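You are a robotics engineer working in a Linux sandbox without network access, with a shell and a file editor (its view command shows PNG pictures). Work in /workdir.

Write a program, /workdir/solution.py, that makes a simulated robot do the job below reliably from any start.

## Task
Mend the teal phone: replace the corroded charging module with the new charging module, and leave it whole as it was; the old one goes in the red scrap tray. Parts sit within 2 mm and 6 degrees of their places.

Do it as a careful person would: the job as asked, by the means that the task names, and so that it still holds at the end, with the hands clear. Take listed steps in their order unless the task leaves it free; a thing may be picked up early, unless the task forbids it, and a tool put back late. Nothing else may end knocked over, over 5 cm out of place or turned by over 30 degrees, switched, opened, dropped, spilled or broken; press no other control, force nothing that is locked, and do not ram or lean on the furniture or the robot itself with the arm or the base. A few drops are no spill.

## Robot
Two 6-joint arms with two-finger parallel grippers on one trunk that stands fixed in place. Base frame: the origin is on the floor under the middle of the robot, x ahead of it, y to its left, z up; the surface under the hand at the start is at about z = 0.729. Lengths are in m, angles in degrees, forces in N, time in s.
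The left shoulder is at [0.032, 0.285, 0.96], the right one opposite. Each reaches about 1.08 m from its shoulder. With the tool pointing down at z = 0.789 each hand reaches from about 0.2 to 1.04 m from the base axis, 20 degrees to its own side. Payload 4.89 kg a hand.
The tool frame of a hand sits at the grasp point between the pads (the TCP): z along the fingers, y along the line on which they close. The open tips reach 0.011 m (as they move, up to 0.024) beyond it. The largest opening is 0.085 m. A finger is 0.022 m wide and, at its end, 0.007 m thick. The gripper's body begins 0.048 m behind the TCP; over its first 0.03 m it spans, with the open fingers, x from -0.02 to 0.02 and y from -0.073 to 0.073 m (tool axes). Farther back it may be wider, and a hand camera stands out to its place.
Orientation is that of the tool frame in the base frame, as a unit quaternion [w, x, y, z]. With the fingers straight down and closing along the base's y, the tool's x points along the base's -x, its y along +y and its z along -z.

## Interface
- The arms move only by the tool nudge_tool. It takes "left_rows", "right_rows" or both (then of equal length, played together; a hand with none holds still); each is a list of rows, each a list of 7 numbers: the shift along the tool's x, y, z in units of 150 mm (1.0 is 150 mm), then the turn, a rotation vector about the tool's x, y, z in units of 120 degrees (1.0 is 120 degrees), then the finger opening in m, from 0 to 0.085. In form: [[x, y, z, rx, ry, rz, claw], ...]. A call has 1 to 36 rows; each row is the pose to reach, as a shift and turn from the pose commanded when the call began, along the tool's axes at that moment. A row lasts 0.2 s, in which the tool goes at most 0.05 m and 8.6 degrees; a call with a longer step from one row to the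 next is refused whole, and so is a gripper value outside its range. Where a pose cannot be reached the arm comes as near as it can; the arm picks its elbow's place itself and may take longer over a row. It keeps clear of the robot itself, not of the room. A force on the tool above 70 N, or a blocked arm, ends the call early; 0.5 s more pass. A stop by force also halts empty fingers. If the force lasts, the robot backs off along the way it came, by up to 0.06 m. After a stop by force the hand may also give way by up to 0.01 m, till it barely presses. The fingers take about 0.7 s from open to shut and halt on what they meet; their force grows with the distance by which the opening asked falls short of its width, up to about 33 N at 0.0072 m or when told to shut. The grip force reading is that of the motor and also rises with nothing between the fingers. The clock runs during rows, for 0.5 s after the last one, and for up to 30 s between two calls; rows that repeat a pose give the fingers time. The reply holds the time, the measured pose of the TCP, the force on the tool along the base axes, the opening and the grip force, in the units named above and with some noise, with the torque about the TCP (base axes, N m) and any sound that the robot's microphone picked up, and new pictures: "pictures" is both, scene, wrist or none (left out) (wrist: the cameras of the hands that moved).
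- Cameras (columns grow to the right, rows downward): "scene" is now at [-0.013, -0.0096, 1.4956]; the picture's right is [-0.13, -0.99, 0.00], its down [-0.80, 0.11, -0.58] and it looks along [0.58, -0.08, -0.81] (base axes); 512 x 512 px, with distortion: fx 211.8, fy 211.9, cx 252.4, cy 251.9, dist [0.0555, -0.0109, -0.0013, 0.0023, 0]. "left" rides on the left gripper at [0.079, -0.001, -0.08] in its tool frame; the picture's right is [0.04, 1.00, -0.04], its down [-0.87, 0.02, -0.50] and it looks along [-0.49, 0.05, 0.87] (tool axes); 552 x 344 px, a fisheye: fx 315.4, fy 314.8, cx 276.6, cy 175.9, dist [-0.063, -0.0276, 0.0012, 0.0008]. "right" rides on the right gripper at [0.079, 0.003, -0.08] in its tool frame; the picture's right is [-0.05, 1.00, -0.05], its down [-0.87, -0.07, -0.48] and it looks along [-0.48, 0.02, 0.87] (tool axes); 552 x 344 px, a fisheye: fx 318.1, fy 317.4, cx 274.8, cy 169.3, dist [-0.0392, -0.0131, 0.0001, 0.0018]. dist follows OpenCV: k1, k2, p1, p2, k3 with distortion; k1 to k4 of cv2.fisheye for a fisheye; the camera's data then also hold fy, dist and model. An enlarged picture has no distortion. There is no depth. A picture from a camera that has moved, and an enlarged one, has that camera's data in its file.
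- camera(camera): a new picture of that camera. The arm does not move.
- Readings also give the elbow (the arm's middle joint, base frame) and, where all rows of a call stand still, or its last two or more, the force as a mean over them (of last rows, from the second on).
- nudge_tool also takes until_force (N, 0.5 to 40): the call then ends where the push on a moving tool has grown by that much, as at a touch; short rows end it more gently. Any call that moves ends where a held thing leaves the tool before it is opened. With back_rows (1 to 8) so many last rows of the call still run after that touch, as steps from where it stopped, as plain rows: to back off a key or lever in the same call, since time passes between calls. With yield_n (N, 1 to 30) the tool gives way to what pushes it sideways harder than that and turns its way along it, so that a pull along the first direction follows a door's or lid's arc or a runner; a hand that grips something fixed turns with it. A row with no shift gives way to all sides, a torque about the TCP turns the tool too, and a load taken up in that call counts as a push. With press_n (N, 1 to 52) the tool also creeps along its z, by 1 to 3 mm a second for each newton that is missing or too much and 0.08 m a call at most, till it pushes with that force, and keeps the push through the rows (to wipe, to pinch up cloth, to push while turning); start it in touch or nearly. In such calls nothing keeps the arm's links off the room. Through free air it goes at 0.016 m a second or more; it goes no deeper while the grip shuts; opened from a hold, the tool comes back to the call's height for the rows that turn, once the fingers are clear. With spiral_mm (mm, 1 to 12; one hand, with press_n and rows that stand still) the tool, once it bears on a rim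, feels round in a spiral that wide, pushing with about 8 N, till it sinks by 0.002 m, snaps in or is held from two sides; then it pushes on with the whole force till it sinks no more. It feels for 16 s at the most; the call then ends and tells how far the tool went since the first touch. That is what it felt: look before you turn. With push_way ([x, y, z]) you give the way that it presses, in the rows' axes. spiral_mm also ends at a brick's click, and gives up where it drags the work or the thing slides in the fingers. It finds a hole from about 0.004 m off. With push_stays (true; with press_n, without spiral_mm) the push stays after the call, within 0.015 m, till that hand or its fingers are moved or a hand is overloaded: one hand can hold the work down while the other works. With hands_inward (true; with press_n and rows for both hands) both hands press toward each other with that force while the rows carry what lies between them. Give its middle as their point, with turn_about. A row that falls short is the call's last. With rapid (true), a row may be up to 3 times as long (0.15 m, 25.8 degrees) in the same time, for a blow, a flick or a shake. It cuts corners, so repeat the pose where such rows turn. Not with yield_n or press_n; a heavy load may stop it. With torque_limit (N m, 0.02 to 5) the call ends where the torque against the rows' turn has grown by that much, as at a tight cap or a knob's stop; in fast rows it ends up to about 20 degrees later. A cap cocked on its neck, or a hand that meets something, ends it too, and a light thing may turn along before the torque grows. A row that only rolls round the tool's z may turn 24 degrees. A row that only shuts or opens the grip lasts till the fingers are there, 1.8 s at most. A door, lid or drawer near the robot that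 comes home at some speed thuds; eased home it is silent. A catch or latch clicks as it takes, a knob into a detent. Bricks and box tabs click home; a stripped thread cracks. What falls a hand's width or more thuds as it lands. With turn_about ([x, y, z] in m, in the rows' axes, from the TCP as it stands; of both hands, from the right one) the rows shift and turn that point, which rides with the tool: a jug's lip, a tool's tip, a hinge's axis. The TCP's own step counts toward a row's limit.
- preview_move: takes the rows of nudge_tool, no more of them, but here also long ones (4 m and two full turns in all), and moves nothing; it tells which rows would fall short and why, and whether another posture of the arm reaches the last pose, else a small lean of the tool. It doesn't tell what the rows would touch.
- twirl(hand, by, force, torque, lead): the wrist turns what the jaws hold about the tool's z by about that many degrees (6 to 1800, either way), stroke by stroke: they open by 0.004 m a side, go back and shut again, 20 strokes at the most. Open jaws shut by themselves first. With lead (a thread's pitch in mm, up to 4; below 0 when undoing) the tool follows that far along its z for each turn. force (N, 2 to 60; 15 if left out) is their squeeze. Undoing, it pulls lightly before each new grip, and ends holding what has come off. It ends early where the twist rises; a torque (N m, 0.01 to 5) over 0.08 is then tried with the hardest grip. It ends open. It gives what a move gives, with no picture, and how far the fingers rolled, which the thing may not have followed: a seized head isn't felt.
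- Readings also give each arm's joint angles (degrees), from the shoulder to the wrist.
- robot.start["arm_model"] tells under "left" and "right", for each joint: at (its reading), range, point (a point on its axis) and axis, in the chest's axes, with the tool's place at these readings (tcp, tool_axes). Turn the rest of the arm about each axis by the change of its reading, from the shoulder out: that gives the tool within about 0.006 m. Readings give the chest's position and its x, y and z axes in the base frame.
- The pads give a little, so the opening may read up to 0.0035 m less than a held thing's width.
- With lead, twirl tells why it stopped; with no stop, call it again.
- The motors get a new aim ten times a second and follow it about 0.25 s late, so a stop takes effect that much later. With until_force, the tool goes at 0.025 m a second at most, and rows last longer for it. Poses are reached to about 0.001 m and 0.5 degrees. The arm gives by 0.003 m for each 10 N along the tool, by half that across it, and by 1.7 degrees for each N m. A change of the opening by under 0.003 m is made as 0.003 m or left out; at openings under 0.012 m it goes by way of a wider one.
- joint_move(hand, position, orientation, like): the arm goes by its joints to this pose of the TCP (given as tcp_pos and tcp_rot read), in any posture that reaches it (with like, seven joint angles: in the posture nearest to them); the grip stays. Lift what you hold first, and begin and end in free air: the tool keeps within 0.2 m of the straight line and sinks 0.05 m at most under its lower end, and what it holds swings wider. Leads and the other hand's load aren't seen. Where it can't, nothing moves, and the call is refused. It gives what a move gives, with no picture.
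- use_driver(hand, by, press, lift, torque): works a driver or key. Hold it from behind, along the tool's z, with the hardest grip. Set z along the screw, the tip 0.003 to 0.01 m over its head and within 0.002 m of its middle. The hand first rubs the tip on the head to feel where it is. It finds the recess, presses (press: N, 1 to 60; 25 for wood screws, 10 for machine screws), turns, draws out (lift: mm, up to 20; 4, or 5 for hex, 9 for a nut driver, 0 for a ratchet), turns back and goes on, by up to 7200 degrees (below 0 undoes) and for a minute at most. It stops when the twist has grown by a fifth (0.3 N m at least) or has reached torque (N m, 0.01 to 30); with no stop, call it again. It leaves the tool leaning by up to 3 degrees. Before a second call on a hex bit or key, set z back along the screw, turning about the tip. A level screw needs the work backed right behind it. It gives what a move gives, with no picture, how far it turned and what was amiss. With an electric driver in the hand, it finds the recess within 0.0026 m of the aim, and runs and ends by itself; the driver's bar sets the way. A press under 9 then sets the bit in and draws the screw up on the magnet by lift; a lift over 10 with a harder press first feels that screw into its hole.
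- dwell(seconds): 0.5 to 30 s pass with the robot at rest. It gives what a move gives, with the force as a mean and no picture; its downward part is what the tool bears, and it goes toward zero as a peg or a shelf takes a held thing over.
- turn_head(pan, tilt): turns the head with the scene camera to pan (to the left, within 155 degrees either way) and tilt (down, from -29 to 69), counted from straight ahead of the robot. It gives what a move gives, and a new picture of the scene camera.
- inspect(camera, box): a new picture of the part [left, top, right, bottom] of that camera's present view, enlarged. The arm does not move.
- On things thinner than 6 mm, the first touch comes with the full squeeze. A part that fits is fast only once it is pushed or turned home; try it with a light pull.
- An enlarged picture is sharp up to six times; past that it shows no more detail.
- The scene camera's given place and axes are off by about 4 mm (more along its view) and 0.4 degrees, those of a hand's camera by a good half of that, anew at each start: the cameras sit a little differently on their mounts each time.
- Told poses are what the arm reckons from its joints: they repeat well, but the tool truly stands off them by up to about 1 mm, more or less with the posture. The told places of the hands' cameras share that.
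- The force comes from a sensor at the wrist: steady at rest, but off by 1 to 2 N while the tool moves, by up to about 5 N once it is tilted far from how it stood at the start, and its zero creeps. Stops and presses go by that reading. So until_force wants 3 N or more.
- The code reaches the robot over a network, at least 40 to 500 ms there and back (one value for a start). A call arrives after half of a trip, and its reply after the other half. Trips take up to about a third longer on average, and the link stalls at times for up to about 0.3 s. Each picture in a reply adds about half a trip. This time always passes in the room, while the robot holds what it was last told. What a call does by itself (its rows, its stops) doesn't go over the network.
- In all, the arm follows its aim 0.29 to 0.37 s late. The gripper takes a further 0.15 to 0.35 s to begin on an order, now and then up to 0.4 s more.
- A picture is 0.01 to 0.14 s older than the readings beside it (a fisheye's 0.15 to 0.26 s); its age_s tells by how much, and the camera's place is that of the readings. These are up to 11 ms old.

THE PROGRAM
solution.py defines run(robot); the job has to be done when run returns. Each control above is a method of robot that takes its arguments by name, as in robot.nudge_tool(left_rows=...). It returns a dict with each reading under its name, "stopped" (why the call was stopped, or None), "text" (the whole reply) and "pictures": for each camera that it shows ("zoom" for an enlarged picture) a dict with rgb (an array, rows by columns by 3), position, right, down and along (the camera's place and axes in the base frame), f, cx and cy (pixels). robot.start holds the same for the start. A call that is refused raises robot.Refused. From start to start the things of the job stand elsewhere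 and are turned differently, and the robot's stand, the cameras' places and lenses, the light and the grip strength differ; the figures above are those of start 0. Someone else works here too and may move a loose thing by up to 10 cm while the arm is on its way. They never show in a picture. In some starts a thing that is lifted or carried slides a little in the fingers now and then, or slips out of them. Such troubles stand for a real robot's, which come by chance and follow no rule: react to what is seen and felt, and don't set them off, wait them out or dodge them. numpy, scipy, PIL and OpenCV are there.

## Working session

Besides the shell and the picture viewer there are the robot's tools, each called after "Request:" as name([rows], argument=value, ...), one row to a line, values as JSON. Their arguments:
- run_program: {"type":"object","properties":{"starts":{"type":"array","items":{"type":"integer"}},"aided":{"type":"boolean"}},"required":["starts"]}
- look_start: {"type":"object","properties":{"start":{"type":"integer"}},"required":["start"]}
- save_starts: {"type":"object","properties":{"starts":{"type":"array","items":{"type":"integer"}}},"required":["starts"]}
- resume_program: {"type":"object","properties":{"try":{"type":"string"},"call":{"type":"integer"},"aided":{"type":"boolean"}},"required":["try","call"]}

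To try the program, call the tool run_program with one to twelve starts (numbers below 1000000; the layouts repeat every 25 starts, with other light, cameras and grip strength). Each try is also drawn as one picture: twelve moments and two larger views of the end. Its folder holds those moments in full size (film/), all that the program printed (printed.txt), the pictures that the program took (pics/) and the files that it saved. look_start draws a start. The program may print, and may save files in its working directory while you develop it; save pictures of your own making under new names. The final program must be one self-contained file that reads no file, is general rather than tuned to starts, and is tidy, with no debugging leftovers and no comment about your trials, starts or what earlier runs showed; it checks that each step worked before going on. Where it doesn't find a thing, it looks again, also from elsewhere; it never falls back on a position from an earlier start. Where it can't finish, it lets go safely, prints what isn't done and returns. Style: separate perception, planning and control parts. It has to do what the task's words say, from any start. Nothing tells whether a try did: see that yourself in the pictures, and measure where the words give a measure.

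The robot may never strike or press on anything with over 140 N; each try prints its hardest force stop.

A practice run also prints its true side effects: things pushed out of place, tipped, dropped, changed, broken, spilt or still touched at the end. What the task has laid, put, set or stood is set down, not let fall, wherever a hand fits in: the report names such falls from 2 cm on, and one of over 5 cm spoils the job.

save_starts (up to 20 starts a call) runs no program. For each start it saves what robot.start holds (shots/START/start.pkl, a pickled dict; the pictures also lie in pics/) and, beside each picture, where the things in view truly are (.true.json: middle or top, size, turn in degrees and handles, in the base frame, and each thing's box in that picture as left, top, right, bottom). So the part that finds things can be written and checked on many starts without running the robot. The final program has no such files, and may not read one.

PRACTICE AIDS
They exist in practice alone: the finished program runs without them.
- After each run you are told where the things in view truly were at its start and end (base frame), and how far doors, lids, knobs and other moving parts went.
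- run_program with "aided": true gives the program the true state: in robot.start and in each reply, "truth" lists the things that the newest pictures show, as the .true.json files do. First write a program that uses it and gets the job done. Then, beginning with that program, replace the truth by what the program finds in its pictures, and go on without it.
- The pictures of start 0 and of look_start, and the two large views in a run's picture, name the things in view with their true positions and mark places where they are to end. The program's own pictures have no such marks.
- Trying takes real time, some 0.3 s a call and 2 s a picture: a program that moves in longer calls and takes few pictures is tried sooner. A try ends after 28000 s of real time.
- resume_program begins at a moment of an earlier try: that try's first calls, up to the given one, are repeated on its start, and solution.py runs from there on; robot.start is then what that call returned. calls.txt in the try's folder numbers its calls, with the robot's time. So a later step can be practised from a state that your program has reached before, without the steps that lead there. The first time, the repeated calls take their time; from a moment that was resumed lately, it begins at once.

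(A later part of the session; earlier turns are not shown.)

```bash
cd /workdir && wc -l src/*.py && cat src/1_model.py src/2_perception.py
```

```text
  318 src/1_model.py
  339 src/2_perception.py
  130 src/3_planning.py
  151 src/4_control.py
  202 src/5_scout.py
  276 src/6_job.py
 1416 total
"""Mend the teal phone: swap its corroded charging module for the new one.

The right hand takes the phone apart from the top (cover, battery, speaker, link strip), lays the parts on the
bench mat, puts the corroded module in the scrap tray and builds the phone up again round the new module.

Sections: geometry, what the things look like, perception, planning, control, the job.
Poses are 4 x 4 matrices in metres. A part's frame lies in the middle of its top face with z up; once the part
is fitted, x points to the phone's camera end. The phone's frame lies amid the holder's four screw heads.
"""
from collections import Counter
from contextlib import suppress
from dataclasses import dataclass, replace
from itertools import product

import cv2
import numpy as np
from scipy import fft
from scipy.optimize import least_squares
from scipy.spatial.transform import Rotation

MM = 1e-3


class Setback(Exception):
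    """A step went wrong in a way that another attempt may put right."""


# ======================================================================================================
# Geometry
# ======================================================================================================

inv = np.linalg.inv


def pose(position=(0, 0, 0), yaw=0.0, pitch=0.0, roll=0.0):
    matrix = np.eye(4)
    matrix[:3, :3] = Rotation.from_euler("ZYX", [yaw, pitch, roll], degrees=True).as_matrix()
    matrix[:3, 3] = position
    return matrix


def twist(vector):
    """The pose of a shift (first three numbers) and a rotation vector (last three)."""
    matrix = np.eye(4)
    matrix[:3, :3] = Rotation.from_rotvec(vector[3:]).as_matrix()
    matrix[:3, 3] = vector[:3]
    return matrix


def untwist(matrix):
    return np.r_[matrix[:3, 3], Rotation.from_matrix(matrix[:3, :3]).as_rotvec()]


def apply(matrix, points):
    return np.asarray(points, float) @ matrix[:3, :3].T + matrix[:3, 3]


def shifted(matrix, by):
    return pose(by) @ matrix


def raised(matrix, by):
    return shifted(matrix, (0, 0, by))


def at_height(matrix, z):
    return raised(matrix, z - matrix[2, 3])


def yaw_of(matrix):
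    return np.degrees(np.arctan2(matrix[1, 0] - matrix[0, 1], matrix[0, 0] + matrix[1, 1]))


def tilt_of(matrix):
    return np.degrees(np.arccos(np.clip(matrix[2, 2], -1, 1)))


def levelled(matrix):
    return pose(matrix[:3, 3], yaw_of(matrix))


def apart(first, second):
    """Level distance between two poses."""
    return np.linalg.norm(first[:2, 3] - second[:2, 3])


def wrap(angle):
    return (angle + 180) % 360 - 180


def square(centre, half):
    """Corners of a level square."""
    return np.asarray(centre) + half * np.array([[1, 1, 0], [1, -1, 0], [-1, -1, 0], [-1, 1, 0]])


def blocked(points, eye, boxes):
    """Which points are hidden from the eye by axis-parallel boxes, each a (low corner, high corner)."""
    hidden = np.zeros(len(points), bool)
    rays = eye - points + 1e-12
    for low, high in boxes:
        first, second = (low - points) / rays, (high - points) / rays
        enter, leave = np.minimum(first, second).max(1), np.maximum(first, second).min(1)
        hidden |= (enter < leave) & (leave > 0) & (enter < 1)
    return hidden


# ======================================================================================================
# What the things look like: millimetres at nominal size; the true size is measured on the holder
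# ======================================================================================================

COLOURS = {
    "teal": (35, 115, 120), "blue": (55, 85, 140), "brown": (115, 85, 62), "orange": (205, 122, 42),
    "yellow": (215, 180, 60), "red": (170, 42, 36), "black": (48, 48, 48), "white": (190, 190, 190),
}


@dataclass(frozen=True)
class Block:
    """A box; one without thickness is a print on a face."""
    colour: str
    centre: tuple
    half: tuple
    top: float = 0.0
    thick: float = 0.0
    radius: float = 0.0             # of the corners, seen from above
    bevel: float = 0.0              # radius of the upper and lower edges
    yaw: float = 0.0
    sides: tuple = (0, 1, 2, 3)     # those that show as an edge: +x, +y, -x, -y


@dataclass(frozen=True)
class Hold:
    """A way to take a part."""
    width: float                    # between the fingers
    depth: float                    # of the fingertips below the part's top
    at: tuple = (0, 0)
    yaw: float = 0.0
    play: float = 7.0               # how much wider than the part the fingers come down


@dataclass(frozen=True)
class Part:
    name: str
    blocks: tuple
    seat: tuple                     # x and z of the part's frame in the phone's
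    holds: tuple                    # those for which the fingers have room inside the phone
    spare_holds: tuple
    relay: tuple                    # two holds that two hands can have at once, one from each face
    press_opening: float = 0.0      # of the fingers, for pressing it home
    press_yaw: float = 0.0


def module_blocks(board, port):
    return (Block(board, (0, 0), (11.5, 20.9), thick=4.4, radius=1.2, bevel=0.65),
            Block(port, (-7.5, 0), (3.8, 4.15), top=0.15, sides=(0, 1, 3)),
            Block(board, (16.3, 0), (4.5, 7.25), top=-2.65, thick=1.75, sides=(0, 1, 3)),
            Block("yellow", (16.45, 0), (2.45, 5.3), top=-2.65))


COVER_ENDS = (Hold(62.9, 9.0, (-35, 0)), Hold(62.9, 9.0, (35, 0)))
COVER = Part(
    "back cover",
    (Block("teal", (0, 0), (69.0, 31.4), thick=12.2, radius=7.7, bevel=1.0),
     Block("white", (-23.0, -2.1), (11.65, 18.95), yaw=4.0)),
    seat=(0, 12.7), holds=(Hold(62.9, 9.0),), spare_holds=COVER_ENDS, relay=COVER_ENDS)

BATTERY_SIDES, BATTERY_ENDS = Hold(46.0, 6.0), Hold(58.5, 6.0, yaw=90)
BATTERY = Part(
    "battery",
    (Block("black", (0, 0), (29.25, 23.0), thick=7.6, radius=1.5, bevel=1.15),
     Block("white", (-7.3, 0), (14.75, 18.9)),
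     Block("yellow", (20.35, 0), (2.75, 22.05))),
    seat=(-0.9, 10.2), holds=(BATTERY_SIDES,), relay=(BATTERY_SIDES, BATTERY_ENDS),
    spare_holds=(BATTERY_ENDS, replace(BATTERY_SIDES, at=(-20, 0)), replace(BATTERY_ENDS, at=(0, -14)),
                 replace(BATTERY_SIDES, at=(20, 0)), replace(BATTERY_ENDS, at=(0, 14))))

SPEAKER_ENDS, SPEAKER_SIDES = Hold(53.2, 6.2), Hold(22.4, 5.0, yaw=90)
SPEAKER = Part(
    "speaker box",
    (Block("black", (0, 0), (11.2, 26.5), thick=4.4, radius=1.0, bevel=1.05),
     Block("white", (0, -13.6), (7.4, 9.5), radius=5.4),
     Block("black", (0, -25.0), (10.0, 1.3), top=-4.4, thick=4.8, sides=()),
     Block("black", (0, 25.0), (10.0, 1.3), top=-4.4, thick=4.8, sides=())),
    seat=(-52.8, 10.5), holds=(SPEAKER_ENDS,), relay=(SPEAKER_ENDS, SPEAKER_SIDES),
    spare_holds=tuple(replace(SPEAKER_SIDES, at=(0, y)) for y in (0, -16, 16)))

STRIP_PLUGS = (Hold(14.7, 4.2, (31, 0)), Hold(14.7, 4.2, (-31, 0)))
STRIP = Part(
    "link strip",
    (Block("orange", (0, 0), (30.2, 7.3), top=-6.55, thick=0.9, sides=(1, 3)),
     Block("white", (-34.85, 0), (4.75, 7.35), thick=7.45, bevel=0.5),
     Block("white", (34.85, 0), (4.75, 7.35), thick=7.45, bevel=0.5),
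     Block("white", (-34.85, 0), (3.2, 5.8)),
     Block("white", (34.85, 0), (3.2, 5.8))),
    seat=(-0.9, 9.0), holds=STRIP_PLUGS[:1], spare_holds=STRIP_PLUGS[1:], relay=STRIP_PLUGS,
    press_opening=63, press_yaw=90)

MODULE_ENDS, MODULE_SIDES = Hold(41.8, 3.4, play=5), Hold(23.0, 3.6, yaw=90, play=4)
NEW_MODULE = Part(
    "new module", module_blocks("blue", "white"),
    seat=(-52.8, 5.9), holds=(MODULE_ENDS, MODULE_SIDES), relay=(MODULE_ENDS, Hold(32.0, 3.8, (4.5, 0), yaw=90)),
    spare_holds=tuple(replace(MODULE_SIDES, at=(0, y), play=7) for y in (-19, 19)))
OLD_MODULE = replace(NEW_MODULE, name="corroded module", blocks=module_blocks("brown", "brown"),
                     holds=(MODULE_SIDES, replace(MODULE_ENDS, play=3)))

STACK = (STRIP, SPEAKER, BATTERY, COVER)       # what lies over the module, in the order of fitting


def overturned(part):
    """A part that has rolled onto its face, as a part of its own."""
    height = max(block.thick - block.top for block in part.blocks)
    blocks = tuple(replace(block, top=block.thick - block.top - height) for block in part.blocks if block.thick)
    holds = tuple(replace(hold, depth=0.8 * height) for hold in part.relay)
    return Part(f"overturned {part.name}", blocks, part.seat, holds, spare_holds=(), relay=holds)


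UNDERSIDES = {part: overturned(part) for part in (*STACK, OLD_MODULE, NEW_MODULE)}
OTHER_SIDE = {**UNDERSIDES, **{underside: part for part, underside in UNDERSIDES.items()}}

SCREWS = np.array([(x * 80.5, y * 25.1, 0) for x in (-1, 1) for y in (-1, 1)])
SCREW_RADIUS = 3.2
HOLDER_PLATE = Block("white", (0, 0), (100.3, 57.5), top=-4.2, thick=16.8, radius=6.0)
CLOSED_PHONE = (
    HOLDER_PLATE,
    Block("black", (-80.4, 0), (10.8, 35.4), thick=4.0),
    Block("black", (80.4, 0), (10.8, 35.4), thick=4.0),
    *(replace(block, top=COVER.seat[1]) for block in COVER.blocks),
)
BOARD_LEVEL = -21.0         # parts board and bench mat, in the phone's frame
MAT_LEVEL = -28.4
TRAY_HALF = (50.0, 40.0)
TRAY_FLOOR = 4.0            # above the board
TRAY_HEIGHT = 20.0
PROUD = 1.2                 # a part that lies in its seat stands so much higher till it is pressed home


class Shape:
    """Blocks at their true size, as outline points with normals and as coloured points on the top faces."""

    def __init__(self, blocks, scale=1.0):
        unit = scale * MM
        size = max(np.hypot(*np.add(np.abs(block.centre), block.half)) for block in blocks)
        outline = [(owner, *spot) for owner, block in enumerate(blocks) for spot in self._outline(block, size / 16)]
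        self.owners, points, self.normals = map(np.array, zip(*outline))
        self.points = points * unit
        self.radius = size * unit
        self.height = max(block.thick - block.top for block in blocks) * unit
        self.thick, self.bevel = np.array([(block.thick, block.bevel) for block in blocks])[self.owners].T * unit
        self.solids = [self._core(block) * unit for block in blocks if block.thick]
        self.faces = [(block.colour, self._face(block, blocks[i + 1:]) * unit) for i, block in enumerate(blocks)]

    @staticmethod
    def _frame(block):
        return pose((*block.centre, block.top), block.yaw)

    @staticmethod
    def _core(block):
        half = np.subtract(block.half, 0.1 + 0.3 * max(block.radius, block.bevel))
        skin = 0.1 + 0.3 * block.bevel
        return np.array([[*(block.centre - half), block.top - block.thick + skin],
                         [*(block.centre + half), block.top - skin]])

    @classmethod
    def _outline(cls, block, spacing):
        for side in block.sides:
            frame = cls._frame(block) @ pose(yaw=90 * side)
            out, along = block.half[::-1] if side % 2 else block.half
            straight = along - max(block.radius, 1.0)
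            spots = [(out, y, 1, 0) for y in np.linspace(-straight, straight, max(3, round(2 * straight / spacing)))]
            if block.radius > 2:
                spots += [(out + block.radius * (np.cos(a) - 1), along + block.radius * (np.sin(a) - 1),
                           np.cos(a), np.sin(a)) for a in np.radians([18, 36, 54, 72])]
            for x, y, *normal in spots:
                yield apply(frame, (x, y, 0)), frame[:3, :2] @ normal

    @classmethod
    def _face(cls, block, above):
        steps = np.linspace(-0.85, 0.85, 9)
        points = apply(cls._frame(block), [(x * block.half[0], y * block.half[1], 0) for x in steps for y in steps])
        for other in above:
            bare = (np.abs(apply(inv(cls._frame(other)), points)[:, :2]) > np.add(other.half, 1.0)).any(1)
            points = points[bare] if bare.any() else points
        return points

    def surround(self, margin):
        """Points round the shape, about a margin outside it."""
        return self.points + margin * self.normals

    def outline_from(self, eye):
        """The outline points for an eye in the shape's frame, which of them it sees and which lie at a wall's foot."""
        sight = eye - self.points
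        lean = np.arctan2((sight * self.normals).sum(1), sight[:, 2])
        foot = (lean > 0) & (self.thick > 0)
        drop = np.where(foot, self.thick - self.bevel, self.bevel) + self.bevel * np.sin(lean)
        points = self.points - self.normals * (self.bevel * (1 - np.cos(lean)))[:, None] - np.outer(drop, (0, 0, 1))
        return points, ~blocked(points, eye, self.solids), foot


MAX_OPENING = 0.085


def finger_reach(opening):
    """How far the fingertips stand beyond the grasp point; the linkage pushes them out as it shuts."""
    return np.interp(opening / MM, [0, 8, 15, 25, 35, 45, 55, 65, 75, 85],
                     [24.0, 24.3, 24.3, 23.9, 23.2, 21.8, 20.1, 17.7, 14.6, 11.0]) * MM


def finger_boxes(opening):
    """Boxes round the pads, links and body of a gripper, in the hand's frame."""
    side, tip = opening / 2 / MM, -finger_reach(opening) / MM
    boxes = [((-38, -45, 48), (38, 45, 150))]
    for x, near, far, low, high in ((12, side - 1, side + 9, tip - 1, tip + 40),
                                    (15, side + 5, side + 24, tip + 14, tip + 60),
                                    (21, side + 5, 75, tip + 36, 90)):
        boxes += [((-x, near, low), (x, far, high)), ((-x, -far, low), (x, -near, high))]
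    return np.array(boxes) * MM


# ======================================================================================================
# Perception
# ======================================================================================================

def told_pose(picture):
    """A camera's pose as the robot tells it: x right, y down, z along the view."""
    matrix = pose(picture["position"])
    axes = np.column_stack([picture["right"], picture["down"], picture["along"]])
    matrix[:3, :3] = Rotation.from_matrix(axes).as_matrix()
    return matrix


def chroma(rgb):
    logs = np.log(np.asarray(rgb, float) + 12)
    return logs[..., [0, 2]] - logs[..., [1]]


class Camera:
    """Takes enlarged pictures of chosen places. It rides on the given hand, or else stands still."""

    def __init__(self, robot, name, picture, hand=None):
        self.robot, self.name, self.lens, self.hand = robot, name, picture, hand
        self.mount = inv(hand.pose) @ told_pose(picture) if hand else told_pose(picture)
        self.correction = np.eye(4)
        self.balance = np.ones(3)

    def pixels(self, points):
        """Where points lie in the camera's own, distorted picture."""
        local = apply(inv(self.hand.pose @ self.mount if self.hand else self.mount), points)
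        flat = local[:, :2] / np.maximum(local[:, 2:], 1e-3)
        radius = np.linalg.norm(flat, axis=1, keepdims=True) + 1e-9
        k = self.lens.get("dist", (0, 0))
        if self.lens.get("model") == "fisheye":
< truncated lines 360-382 >
...Blur(np.asarray(picture["rgb"], np.float32), (0, 0), 0.8)
        self.light = np.percentile(self.rgb.mean(2), 80)
        self.fingers = (camera.hand.pose, finger_boxes(camera.hand.width)) if camera.hand else None

    @property
    def pose(self):
        return self.told @ self.camera.correction

    @property
    def eye(self):
        return self.pose[:3, 3]

    def project(self, points, correction=None):
        local = apply(inv(self.pose if correction is None else self.told @ correction), points)
        return local[..., :2] / np.maximum(local[..., 2:], 1e-3) * self.focal + self.centre

    def pixel_size(self, point):
        return apply(inv(self.pose), point)[2] / self.focal

    def slide(self, point, z):
        """The point at height z that looks the same as the given one."""
        return self.eye + (point - self.eye) * (z - self.eye[2]) / (point[2] - self.eye[2])

    def shows(self, points):
        """Which points lie in the picture and clear of the fingers."""
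        pixels = self.project(points)
        seen = ((pixels > 3) & (pixels < np.array(self.rgb.shape[1::-1]) - 4)).all(-1)
        if self.fingers:
            to_hand = inv(self.fingers[0])
            seen &= ~blocked(apply(to_hand, points), apply(to_hand, self.eye), self.fingers[1])
        return seen

    def colours(self, points):
        """The colours seen at a two-dimensional array of points."""
        pixels = self.project(points).astype(np.float32)
        seen = cv2.remap(self.rgb, pixels[..., 0], pixels[..., 1], cv2.INTER_LINEAR, borderMode=cv2.BORDER_REPLICATE)
        return seen * self.camera.balance

    def plan(self, centre, half, step):
        """A level grid of points (rows along x, columns along y) and the colours seen on it."""
        offsets = np.arange(-round(half / step), round(half / step) + 1) * step
        points = np.stack(np.meshgrid(offsets, offsets, [0.0], indexing="ij"), -1)[:, :, 0] + centre
        return points, self.colours(points)

    def likeness(self, rgb, colour):
        """From 0 to 1, how well colours of this picture pass for a named one, be it paler or deeper."""
        seen, wanted = chroma(rgb), chroma(COLOURS[colour])
        strength = np.clip(seen @ wanted / (wanted @ wanted + 1e-9), 0.6, 1.8)
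        miss = np.linalg.norm(seen - strength[..., None] * wanted, axis=-1) / (0.17 + 0.12 * np.linalg.norm(wanted))
        shade = np.log((rgb.mean(-1) + 12) / (self.light + 12))
        darkest, lightest = {"black": (-9, -0.65), "white": (-0.45, 9), "brown": (-1.3, -0.2)}.get(colour, (-1.6, 9))
        return np.exp(-0.5 * (miss ** 2 + ((shade - np.clip(shade, darkest, lightest)) / 0.2) ** 2))

    def colour_match(self, shape, place):
        """How well the picture bears a shape's colours where it would lie."""
        marks = []
        for colour, face in shape.faces:
            points = apply(place, face)
            if (seen := self.shows(points)).any():
                marks.append(self.likeness(self.colours(points[None, seen])[0], colour).mean())
            elif not marks:
                return 0.0
        return np.sqrt(marks[0] * np.mean(marks))


@dataclass
class Sighting:
    pose: np.ndarray
    score: float


def best(sightings):
    return max(sightings, key=lambda sighting: sighting.score)


def edge_directions(rgb):
    """Edge strength (0 to 1) and doubled edge angle at each pixel, as complex numbers."""
    smooth = cv2.GaussianBlur(np.log(rgb + 25).astype(np.float32), (0, 0), 1.1)
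    along_x, along_y = np.gradient(smooth, axis=(0, 1))
    field = ((along_x + 1j * along_y) ** 2).sum(2)
    return field / ((along_x ** 2 + along_y ** 2).sum(2) + 0.04 ** 2)


def search(view, shape, centre, half, yaws=range(-180, 180, 5)):
    """The likeliest level pose of a shape within a square of a picture, by its outline and its colours."""
    step = shape.radius / 32
    margin = 44
    grid, rgb = view.plan(centre, half + margin * step, step)
    field = edge_directions(rgb) * view.shows(grid.reshape(-1, 3)).reshape(grid.shape[:2])
    size = [fft.next_fast_len(n) for n in field.shape]
    spectrum = fft.fft2(field.astype(np.complex64), size)
    candidates = []
    for yaw in yaws:
        place = pose(centre, yaw)
        points, seen, _ = shape.outline_from(apply(inv(place), view.eye))
        flat = np.array([view.slide(point, centre[2]) for point in apply(place, points[seen])]) - centre
        cells = np.round(flat[:, :2] / step).astype(int) % size
        normals = shape.normals[seen] @ place[:3, :3].T
        template = np.zeros(size, np.complex64)
        np.add.at(template, tuple(cells.T), (normals[:, 0] + 1j * normals[:, 1]) ** 2 / len(normals))
        scores = fft.ifft2(spectrum * fft.fft2(template).conj()).real
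        scores = scores[margin:len(grid) - margin, margin:len(grid) - margin]
        for _ in range(4):
            row, column = np.unravel_index(scores.argmax(), scores.shape)
            candidates.append((scores[row, column], grid[row + margin, column + margin], yaw))
            scores[max(row - 8, 0):row + 9, max(column - 8, 0):column + 9] = 0
    found = Sighting(pose(centre), 0.0)
    for outline_score, position, yaw in sorted(candidates, key=lambda candidate: -candidate[0]):
        if outline_score <= found.score:
            break
        place = pose(position, yaw)
        found = best([found, Sighting(place, outline_score * view.colour_match(shape, place))])
    return found


def resemblance(first, second):
    """From 0 to 1, how well two colours of one picture pass for the same surface."""
    shade = np.log((first.mean(-1) + 12) / (second.mean(-1) + 12))
    return np.exp(-0.5 * (np.sum((chroma(first) - chroma(second)) ** 2, -1) / 0.18 ** 2 + shade ** 2 / 0.35 ** 2))


def trace_edges(view, points, normals, along, span, inside):
    """For each point, how far along its normal a face of the inside colour ends, and whether it clearly does."""
    step, flank = 0.7 * view.pixel_size(points.mean(0)), 5
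    count = max(4, int(np.ceil(span / step)))
    offsets = np.arange(-count - flank, count + flank + 1) * step
    lines = points[:, None] + normals[:, None] * offsets[:, None]
    profile = np.mean([view.colours(lines + along[:, None] * k * step) for k in (-4, -2, 0, 2, 4)], 0)
    slope = 2 * np.linalg.norm(np.gradient(np.sqrt(profile + 4), axis=1), axis=2)[:, flank:-flank]
    within = resemblance(profile, inside[:, None])
    ends = 0.1 + within[:, :-2 * flank] * (1 - 0.6 * within[:, 2 * flank:])
    offsets = offsets[flank:-flank]
    crest = np.zeros_like(slope, bool)
    crest[:, 1:-1] = (slope[:, 1:-1] > slope[:, :-2]) & (slope[:, 1:-1] >= slope[:, 2:])
    merit = crest * slope ** 2 / (slope ** 2 + 0.5 ** 2) * ends * np.exp(-0.7 * (offsets / offsets[-1]) ** 2)
    peak = np.clip(merit.argmax(1), 1, 2 * count - 1)
    before, top, after = (slope[np.arange(len(points)), peak + k] for k in (-1, 0, 1))
    fraction = np.clip(0.5 * (after - before) / np.maximum(2 * top - before - after, 1e-6), -0.5, 0.5)
    return offsets[peak] + fraction * step, crest.any(1) & (top > 0.25)


def sight_planes(view, shape, place, span, sunk):
    """Outline points of a shape, each with the plane through the eye and the edge seen near it.

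    Also returns how many points were looked for. The wall feet of a sunk shape are taken to be hidden.
    """
    local, seen, foot = shape.outline_from(apply(inv(place), view.eye))
    usable = seen & view.shows(apply(place, local)) & ~(foot & sunk)
    if not usable.any():
        return np.zeros((0, 3)), np.zeros((0, 4)), 0
    faces = np.array([np.median(view.colours(apply(place, face)[None])[0], 0) for _, face in shape.faces])
    walls = view.colours(apply(place, local + np.outer(0.4 * shape.thick, (0, 0, 1)))[None])[0]
    inside = np.where(foot[:, None], walls, faces[shape.owners])[usable]
    points, normals = apply(place, local[usable]), shape.normals[usable] @ place[:3, :3].T
    along = np.cross(normals, place[:3, 2])
    offsets, clear = trace_edges(view, points, normals, along, span, inside)
    planes = np.cross(points + normals * offsets[:, None] - view.eye, along)[clear]
    planes /= np.linalg.norm(planes, axis=1, keepdims=True)
    return local[usable][clear], np.column_stack([planes, planes @ view.eye]), usable.sum()


def fit(views, shape, guess, freedom, sunk=False, spans=(2.5, 1.5, 0.9, 0.6)):
    """Draw a shape's outline onto the edges in some pictures.

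    freedom is how far the guess may be off, in its own frame: three shifts (mm) and three turns (degrees).
    The score is the share of the outline that was found, times the match of the colours.
    """
    unit = np.r_[np.multiply(freedom[:3], MM), np.radians(freedom[3:])]
    change, place = np.zeros(6), guess
    for span in spans:
        anchors, planes, sought = zip(*(sight_planes(view, shape, place, span * MM, sunk) for view in views))
        anchors, planes = np.vstack(anchors), np.vstack(planes)
        if len(anchors) < 15:
            return Sighting(guess, 0.0)
        for _ in range(7):
            miss = ((apply(place, anchors) * planes[:, :3]).sum(1) - planes[:, 3]) / MM
            across = planes[:, :3] @ place[:3, :3]
            slopes = np.column_stack([across, np.cross(anchors, across)]) * unit / MM
            weighted = slopes.T / (1 + (miss / (0.3 * span)) ** 2) / (0.5 * span) ** 2
            change = change - np.linalg.solve(weighted @ slopes + np.eye(6), weighted @ miss + change)
            place = guess @ twist(change * unit)
    found = np.sum(np.abs(miss) < 0.35) / sum(sought)
    return Sighting(place, found * np.sqrt(max(view.colour_match(shape, place) for view in views)))


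def fit_leaning(views, shape, guess, lean=10, sunk=False):
    """Fit a shape that may lean any way."""
    leans = [pose(pitch=pitch * lean, roll=roll * lean) for pitch, roll in ((0, 0), (1, 0), (-1, 0), (0, 1), (0, -1))]
    return best(fit(views, shape, guess @ lean, (6, 6, 10, 10, 10, 6), sunk) for lean in leans)


def recognise(view, shape, near, half, levels):
    """The likeliest pose of a shape that lies within a square round a point, at about one of some heights."""
    starts = [search(view, shape, view.slide(near, z), half).pose for z in levels]
    return fit_leaning([view], shape, best(fit_leaning([view], shape, start, lean=20) for start in starts).pose)


def find_screw(view, near, half):
    """The pixel of the bright screw head on a black clamp that lies near a point, or None."""
    step, radius = 0.25 * MM, SCREW_RADIUS * MM
    grid, rgb = view.plan(near, half + 2 * radius, step)
    reach = round(2 * radius / step)
    disc = (np.hypot(*np.mgrid[-reach:reach + 1, -reach:reach + 1]) * step < radius).astype(np.float32)
    scores = cv2.matchTemplate(np.log(rgb.mean(2) + 12).astype(np.float32), disc, cv2.TM_CCOEFF_NORMED)
    row, column = np.unravel_index(scores.argmax(), scores.shape)
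    if scores[row, column] < 0.7:
        return None
    centre = grid[row + reach, column + reach]
    angles = np.linspace(0, 2 * np.pi, 32, endpoint=False)
    normals = np.column_stack([np.cos(angles), np.sin(angles), 0 * angles])
    terms = np.column_stack([normals[:, :2], np.ones(len(angles))])
    for span in (1.2 * MM, 0.7 * MM):
        rim = centre + radius * normals
        offsets, clear = trace_edges(view, rim, normals, np.cross(normals, (0, 0, 1)), span, view.colours([[centre]])[0])
        if not (clear & view.shows(rim)).all():
            return None
        solution = np.linalg.lstsq(terms, offsets, rcond=None)[0]
        centre, radius = centre + (*solution[:2], 0), radius + solution[2]
    return view.project(centre) if np.std(offsets - terms @ solution) < 0.09 * MM else None


def survey_holder(marks, guess):
    """The phone's pose and size and the hand camera's true seat, from (view, screw, pixel) marks.

    Also returns the typical miss, in mm.
    """
    unit = np.array([0.02, 0.02, 0.02, 10, 0.04, *[2 * MM] * 3, *np.radians([0.3] * 3)])

    def unpack(values):
        values = values * unit
        return guess @ pose(values[:3], values[3]), 1 + values[4], twist(values[5:])

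    def misses(values):
        phone, scale, correction = unpack(values)
        return np.concatenate([(view.project(apply(phone, screw * scale * MM), correction) - pixel)
                               * view.pixel_size(phone[:3, 3]) / MM for view, screw, pixel in marks])

    solution = least_squares(lambda values: np.r_[misses(values) / 0.1, values], np.zeros(len(unit)), loss="soft_l1",
                             f_scale=2.0).x
    return (*unpack(solution), np.median(np.abs(misses(solution))))


def balance_white(view, phone):
    """Set a camera's colour balance by the bare sides of the grey holder and the board beside it."""
    points = [(x, y, z) for x in range(-60, 61, 10) for y, z in ((-75, -21), (-48, -4), (48, -4), (75, -21))]
    view.camera.balance = np.ones(3)
    rgb = view.colours(apply(phone, np.array(points) * MM)[None])[0] + 1
    view.camera.balance = 1 / np.clip(np.median(rgb / rgb.mean(1, keepdims=True), axis=0), 0.75, 1.3)


def find_tray(view, centre, half):
    """The red tray (x along its length) within a square at half its height."""
    step = 2 * MM
    grid, rgb = view.plan(centre, half, step)
    tint = chroma(rgb)
    red = ((tint[..., 0] > 0.4) & (tint[..., 1] > -0.6 * tint[..., 0])).astype(np.float32)
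    red = cv2.morphologyEx(red, cv2.MORPH_CLOSE, np.ones((5, 5), np.uint8))
    seen = view.shows(grid.reshape(-1, 3)).reshape(red.shape).astype(np.float32)
    offsets = np.stack([*np.mgrid[-40:41, -40:41], np.zeros((81, 81))], -1) * step
    most, found = 0.0, Sighting(pose(centre), 0.0)
    for yaw in range(-90, 90, 5):
        inside = (np.abs(apply(pose(yaw=-yaw), offsets))[..., :2] < np.multiply(TRAY_HALF, MM)).all(2)
        kernel = cv2.GaussianBlur((inside / inside.sum()).astype(np.float32), (0, 0), 2)
        evidence, share = (cv2.filter2D(layer, -1, kernel, borderType=cv2.BORDER_CONSTANT)
                           for layer in ((1.4 * red - 0.4) * seen, seen))
        peak = np.unravel_index(evidence.argmax(), evidence.shape)
        if evidence[peak] > most:
            most, found = evidence[peak], Sighting(pose(grid[peak], yaw), evidence[peak] / max(share[peak], 0.35))
    return found


def find_free_mat(view, centre, half):
    """A grid on the bench, and how far each of its points lies from anything that is not bare green mat."""
    step = 3 * MM
    grid, rgb = view.plan(centre, half, step)
    tint = chroma(cv2.GaussianBlur(rgb, (0, 0), 1.0))
    greenness = -tint.sum(2)
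    least = max(0.4 * np.percentile(greenness, 75), 0.06)
    green = (greenness > least) & (-tint[..., 0] > least / 2) & (np.abs(edge_directions(rgb)) < 0.8)
    green &= view.shows(grid.reshape(-1, 3)).reshape(green.shape)
    room = cv2.distanceTransform(np.pad(green, 1).astype(np.uint8), cv2.DIST_L2, 5)[1:-1, 1:-1]
    return grid.reshape(-1, 3), room.ravel() * step
```

```bash
cd /workdir && cat src/3_planning.py src/4_control.py
```

```text
# ======================================================================================================
# Planning
# ======================================================================================================

class Bench:
    """What is known about the work place, and the hand poses that follow from it."""

    def __init__(self, phone, scale, shoulder):
        self.phone, self.scale, self.unit, self.shoulder = phone, scale, scale * MM, shoulder
        self.shapes = {part: Shape(part.blocks, scale) for part in OTHER_SIDE}
        self.fitted = {*STACK, OLD_MODULE}
        self.places = {part: self.seat(part) for part in self.fitted}
        self.misses = Counter()         # failed grasps on each part where it now lies
        self.tray = self.mat_points = self.mat_room = None

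    def level(self, height):
        """The z of a nominal height in the phone's frame."""
        return self.phone[2, 3] + height * self.unit

    def seat(self, part):
        return self.phone @ pose(np.array([part.seat[0], 0, part.seat[1]]) * self.unit)

    def note(self, part, place):
        self.places.pop(OTHER_SIDE[part], None)
        self.places[part] = place

    def lies_in_seat(self, part, place, proud=PROUD + 1.0):
        """Whether both ends of a part are over its seat, and no higher than given (mm)."""
        length = np.abs(self.shapes[part].points[:, :2]).max(0)
        ends = np.array([[length[0], 0, 0], [-length[0], 0, 0], [0, length[1], 0], [0, -length[1], 0]])
        off = (apply(inv(self.seat(part)) @ place, ends) - ends) / MM
        return np.abs(off[:, :2]).max() < 1.3 and off[:, 2].mean() < proud and off[:, 2].max() < proud + 0.8

    def over_phone(self, place):
        return (np.abs(inv(self.phone) @ place)[:2, 3] < np.multiply(COVER.blocks[0].half, self.unit)).all()

    def hold(self, part, place):
        """How to take a part at a place: by choice with the fingers closing level, and anew after each miss."""
        holds = part.holds if self.lies_in_seat(part, place) else part.holds + part.spare_holds
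        holds = sorted(holds, key=lambda hold: max(abs((place @ pose(yaw=hold.yaw))[2, 1]), 0.15))
        return holds[self.misses[part] % len(holds)]

    def width(self, hold):
        return hold.width * self.unit

    def grasp(self, hold, place):
        """The hand's pose for a hold on a part at a place."""
        tips = place @ pose(np.array([*hold.at, -hold.depth]) * self.unit, hold.yaw)
        return tips @ pose((0, 0, finger_reach(self.width(hold))))

    def takeover(self, underside, place, given):
        """How to take a part from a hand that has the given hold on its underside: hold, hand pose and part pose."""
        hold = OTHER_SIDE[underside].relay[1 - underside.relay.index(given)]
        hold = replace(hold, depth=hold.depth + 3, play=14)
        place = place @ pose((0, 0, -self.shapes[underside].height), roll=180)
        grasp = self.grasp(hold, place)
        return hold, grasp if -110 < yaw_of(grasp) < 70 else grasp @ pose(yaw=180), place

    def hover(self, hold, place, height):
        """An upright hand pose over the grasp, no lower than clears everything on the bench."""
        above = raised(levelled(self.grasp(hold, place)), height)
        return at_height(above, max(above[2, 3], self.travel_level))

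    @property
    def travel_level(self):
        return self.level(COVER.seat[1] + 8) + finger_reach(0)

    def carry_level(self, part):
        """The z at which a carried part's top goes: low, but with its underside above the open phone."""
        return self.level(SPEAKER.seat[1] + 5) + self.shapes[part].height

    def resting_levels(self, part):
        """The heights at which the top of a loose part may lie."""
        return [self.level(height) + self.shapes[part].height
                for height in (MAT_LEVEL, BOARD_LEVEL + 4, HOLDER_PLATE.top, OLD_MODULE.seat[1])]

    def within_reach(self, place):
        """Whether the hand gets to a place and has room there; the leaflet stands behind the phone."""
        return apart(place, pose(self.shoulder)) < 0.9 and place[0, 3] < self.phone[0, 3] + 0.14

    def room_beside(self, place, radius):
        return np.linalg.norm(self.mat_points[:, :2] - place[:2, 3], axis=1) - radius

    def keep_off(self, place):
        """Note that something lies on the mat at a place."""
        self.mat_room = np.minimum(self.mat_room, self.room_beside(place, 0.04))

    def parking(self, part, yaw):
        """A place on the bare mat, near the phone and clear of the other parts."""
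        points = self.mat_points
        needed = self.shapes[part].radius + 0.025
        room = np.min([self.mat_room] + [self.room_beside(place, self.shapes[other].radius + 0.005)
                                         for other, place in self.places.items() if other != part], axis=0)
        stretch = np.linalg.norm(points[:, :2] - self.shoulder[:2], axis=1)
        cost = np.linalg.norm(points[:, :2] - self.phone[:2, 3], axis=1) + 0.2 * stretch
        usable = (room > needed) & (stretch > 0.35) & (stretch < 0.82) & (points[:, 0] < self.phone[0, 3])
        if not usable.any():
            raise Setback(f"no free place on the mat for the {part.name}")
        x, y, _ = points[usable][cost[usable].argmin()]
        return pose((x, y, self.level(MAT_LEVEL) + self.shapes[part].height), yaw_of(self.phone) + yaw)

    def scrap_place(self, grip):
        """Where the old module goes in the tray, with the fingers opening along the tray's length."""
        yaw = wrap(2 * (yaw_of(self.tray) + 90)) / 2 + yaw_of(grip)
        z = self.level(BOARD_LEVEL + TRAY_FLOOR) + self.shapes[OLD_MODULE].height
        return pose((*self.tray[:2, 3], z), yaw)

    def at_tray_height(self, place):
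        return self.level(MAT_LEVEL + TRAY_FLOOR + 2) < place[2, 3] < self.level(BOARD_LEVEL + TRAY_HEIGHT)

    def within_tray(self, place):
        offset = np.abs(inv(self.tray) @ place)[:2, 3] / MM
        return (offset < np.subtract(TRAY_HALF, 12)).all()


# Hand poses in the phone's frame that show the holder's screws from several sides.
SURVEY_STATIONS = (pose((0.035, 0, 0.125), pitch=-18), pose((0, 0.025, 0.105), yaw=70), pose((-0.055, 0, 0.060)),
                   pose((0, -0.025, 0.105), yaw=-70), pose((0.100, 0, 0.065)))

RESTS = {"left": pose((0.42, 0.46, 1.08)), "right": pose((0.58, -0.30, 1.06))}      # out of the head camera's way
OFFER = pose((0.50, -0.02, 0.99), yaw=45, pitch=-70)        # the right hand, holding a part out to the left


def interpolate(start, goal, pace):
    """Poses along a straight move, none farther from the last than a row allows."""
    change = untwist(inv(start) @ goal)
    count = int(np.ceil(max(np.linalg.norm(change[:3]) / pace, np.degrees(np.linalg.norm(change[3:])) / 8, 1) - 1e-6))
    return [start @ twist(change * (i + 1) / count) for i in range(count)]


# ======================================================================================================
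# Control
# ======================================================================================================

class Hand:
    """One arm and its gripper. Poses are of the grasp point: x away from the hand camera, z up the fingers."""

    TOOL_AXES = np.diag([-1.0, 1.0, -1.0, 1.0])
    TOUCH = 3.5                 # N
    SIDE_GIVE = 0.15 * MM       # per newton
    WRIST_RANGE = 160           # degrees either way
    WRIST_OFFSET = 0.133        # inward from the plane of the arm
    BACK_OFF = pose((0, 0, 0.07))

    def __init__(self, robot, side):
        self.robot, self.side = robot, side
        self.sounds = ""
        self.loaded = self.swung = False
        self._read(robot.start)
        self.aim = self.pose
        self.opening = min(self.width, MAX_OPENING)
        self.shoulder = np.add(robot.start["chest position"], robot.start["arm_model"][side]["point"][0])

    def _read(self, reply):
        w, x, y, z = reply[f"{self.side}_tcp_rot"]
        tool = twist(np.r_[reply[f"{self.side}_tcp_pos"], Rotation.from_quat([x, y, z, w]).as_rotvec()])
        self.pose = tool @ self.TOOL_AXES
        self.width = reply[f"{self.side}_gripper_width"]
        self.force = np.array(reply[f"{self.side}_wrist_force"])
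        self.sounds += " ".join(line for line in reply["text"].splitlines() if line.startswith("heard"))

    def _play(self, poses, **options):
        """Send poses as rows; returns why the arm stopped early, or None."""
        for first in range(0, len(poses), 36):
            batch, start = poses[first:first + 36], self.aim
            changes = [untwist(self.TOOL_AXES @ inv(start) @ goal @ self.TOOL_AXES) for goal in batch]
            rows = [np.r_[change[:3] / 0.15, np.degrees(change[3:]) / 120, self.opening].tolist() for change in changes]
            try:
                reply = self.robot.nudge_tool(**{f"{self.side}_rows": rows}, **options)
            except self.robot.Refused as refusal:
                raise Setback(f"a move was refused: {refusal}") from refusal
            self._read(reply)
            self.aim = self.pose if "as far as the arm can" in reply["text"] else batch[-1]
            if reply["stopped"]:
                self.aim = self.pose
                if "row's line" in reply["stopped"]:
                    way = batch[-1][:3, 3] - start[:3, 3]
                    self.aim = shifted(start, way * ((self.pose - start)[:3, 3] @ way) / (way @ way + 1e-12))
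                return reply["stopped"]
        return None

    def move(self, *goals, pace=0.03, settle=1):
        poses = []
        for start, goal in zip((self.aim, *goals), goals):
            poses += interpolate(start, goal, pace)
        stopped = self._play(poses + poses[-1:] * settle)
        if stopped and "left the tool" in stopped and not self.loaded:
            # Empty fingers that spring back after a hard push feel to the robot like a lost load.
            stopped = self._play(interpolate(self.aim, goals[0], pace))
            if not stopped and goals[1:]:
                self.move(*goals[1:], pace=pace, settle=settle)
        if stopped:
            raise Setback(stopped)

    def feel(self, goal, pace=1.0 * MM):
        """Creep toward a pose; returns whether something was touched: that is, felt twice in one place."""
        last = None
        while stopped := self._play(interpolate(self.aim, goal, pace) + [goal], until_force=self.TOUCH):
            if "as was asked" not in stopped:
                raise Setback(stopped)
            if last is not None and np.linalg.norm((self.pose - last)[:3, 3]) < 0.7 * MM:
                return True
            last = self.pose
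        return False

    def wrist_turn(self, goal):
        """How far from the middle of its range the wrist stands at a pose."""
        x, y, _ = goal[:3, 3] - self.shoulder
        inward = np.arcsin(min(self.WRIST_OFFSET / np.hypot(x, y), 1)) * np.sign(self.shoulder[1])
        return wrap(yaw_of(goal) - np.degrees(np.arctan2(y, x) + inward))

    def can_turn_to(self, goal):
        return abs(self.wrist_turn(goal)) < self.WRIST_RANGE

    def travel(self, goal, level, opening=None, pace=0.03):
        """Rise to a level, cross over with the wrist turning the way that is open to it, and go to the goal."""
        level = max(level, min(self.aim[2, 3], goal[2, 3]))
        start, end = (at_height(place, max(level, place[2, 3])) for place in (self.aim, goal))
        if opening is not None:
            if self.aim[2, 3] < level - 2 * MM:
                self.move(start, settle=0)
            self.opening = min(opening, MAX_OPENING)
        way = [start, end, goal]
        turn = self.wrist_turn(end) - self.wrist_turn(start)
        if abs(turn) > 120:
            way.insert(1, pose((start[:3, 3] + end[:3, 3]) / 2, yaw_of(start) + turn / 2))
        self.move(*way, pace=pace, settle=1 if abs(self.opening - self.width) < 0.01 else 4)
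        # Rows count from the robot's own aim, which stops leave uncertain; in free air the pose shows it.
        drift = untwist(inv(self.aim) @ self.pose)
        slight = np.linalg.norm(drift[:3]) < 4 * MM and np.linalg.norm(drift[3:]) < np.radians(3)
        self.aim = self.aim @ twist(0.4 * drift) if slight else self.pose

    def swing_toward(self, goal, opening=None):
        """Go upright to a place short of a strongly tilted pose, and swing the fingers toward it there."""
        short = goal @ self.BACK_OFF
        self.travel(levelled(short), short[2, 3], opening)
        self.swung = True
        self.move(short)

    def point_down(self):
        if self.swung:
            back = self.aim @ self.BACK_OFF
            self.move(back, levelled(back), pace=0.02)
            self.swung = False

    def withdraw(self):
        self.point_down()
        self.travel(RESTS[self.side], max(self.aim[2, 3], 0.86))

    def set_fingers(self, opening):
        self.opening = float(np.clip(opening, 0, MAX_OPENING))
        self.move(self.aim, settle=2)

    @property
    def squeezes(self):
        return self.width > self.opening + 1.5 * MM

    def holds(self, width):
        return self.squeezes and abs(self.width - width) < 2 * MM

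    def close_on(self, width, squeeze):
        self.set_fingers(width - MM)        # fingers that shut hard at once ride up on whatever they stand on
        self.set_fingers(width - squeeze)
        self.loaded = self.holds(width)
        return self.loaded

    def open_to(self, opening):
        self.loaded = False
        self.set_fingers(opening)

    def press(self, most):
        """Push straight down ever harder, from a touch, till something snaps or the force is reached."""
        start, rest = self.aim, self.force
        for _ in range(14):
            push = self.force - rest
            if "snap" in self.sounds or push[2] > most:
                break
            self.move(shifted(self.aim, (*push[:2] * self.SIDE_GIVE, -2.0 * MM)), pace=2.0 * MM)
        self.move(raised(start, 2 * MM), pace=3 * MM)
```

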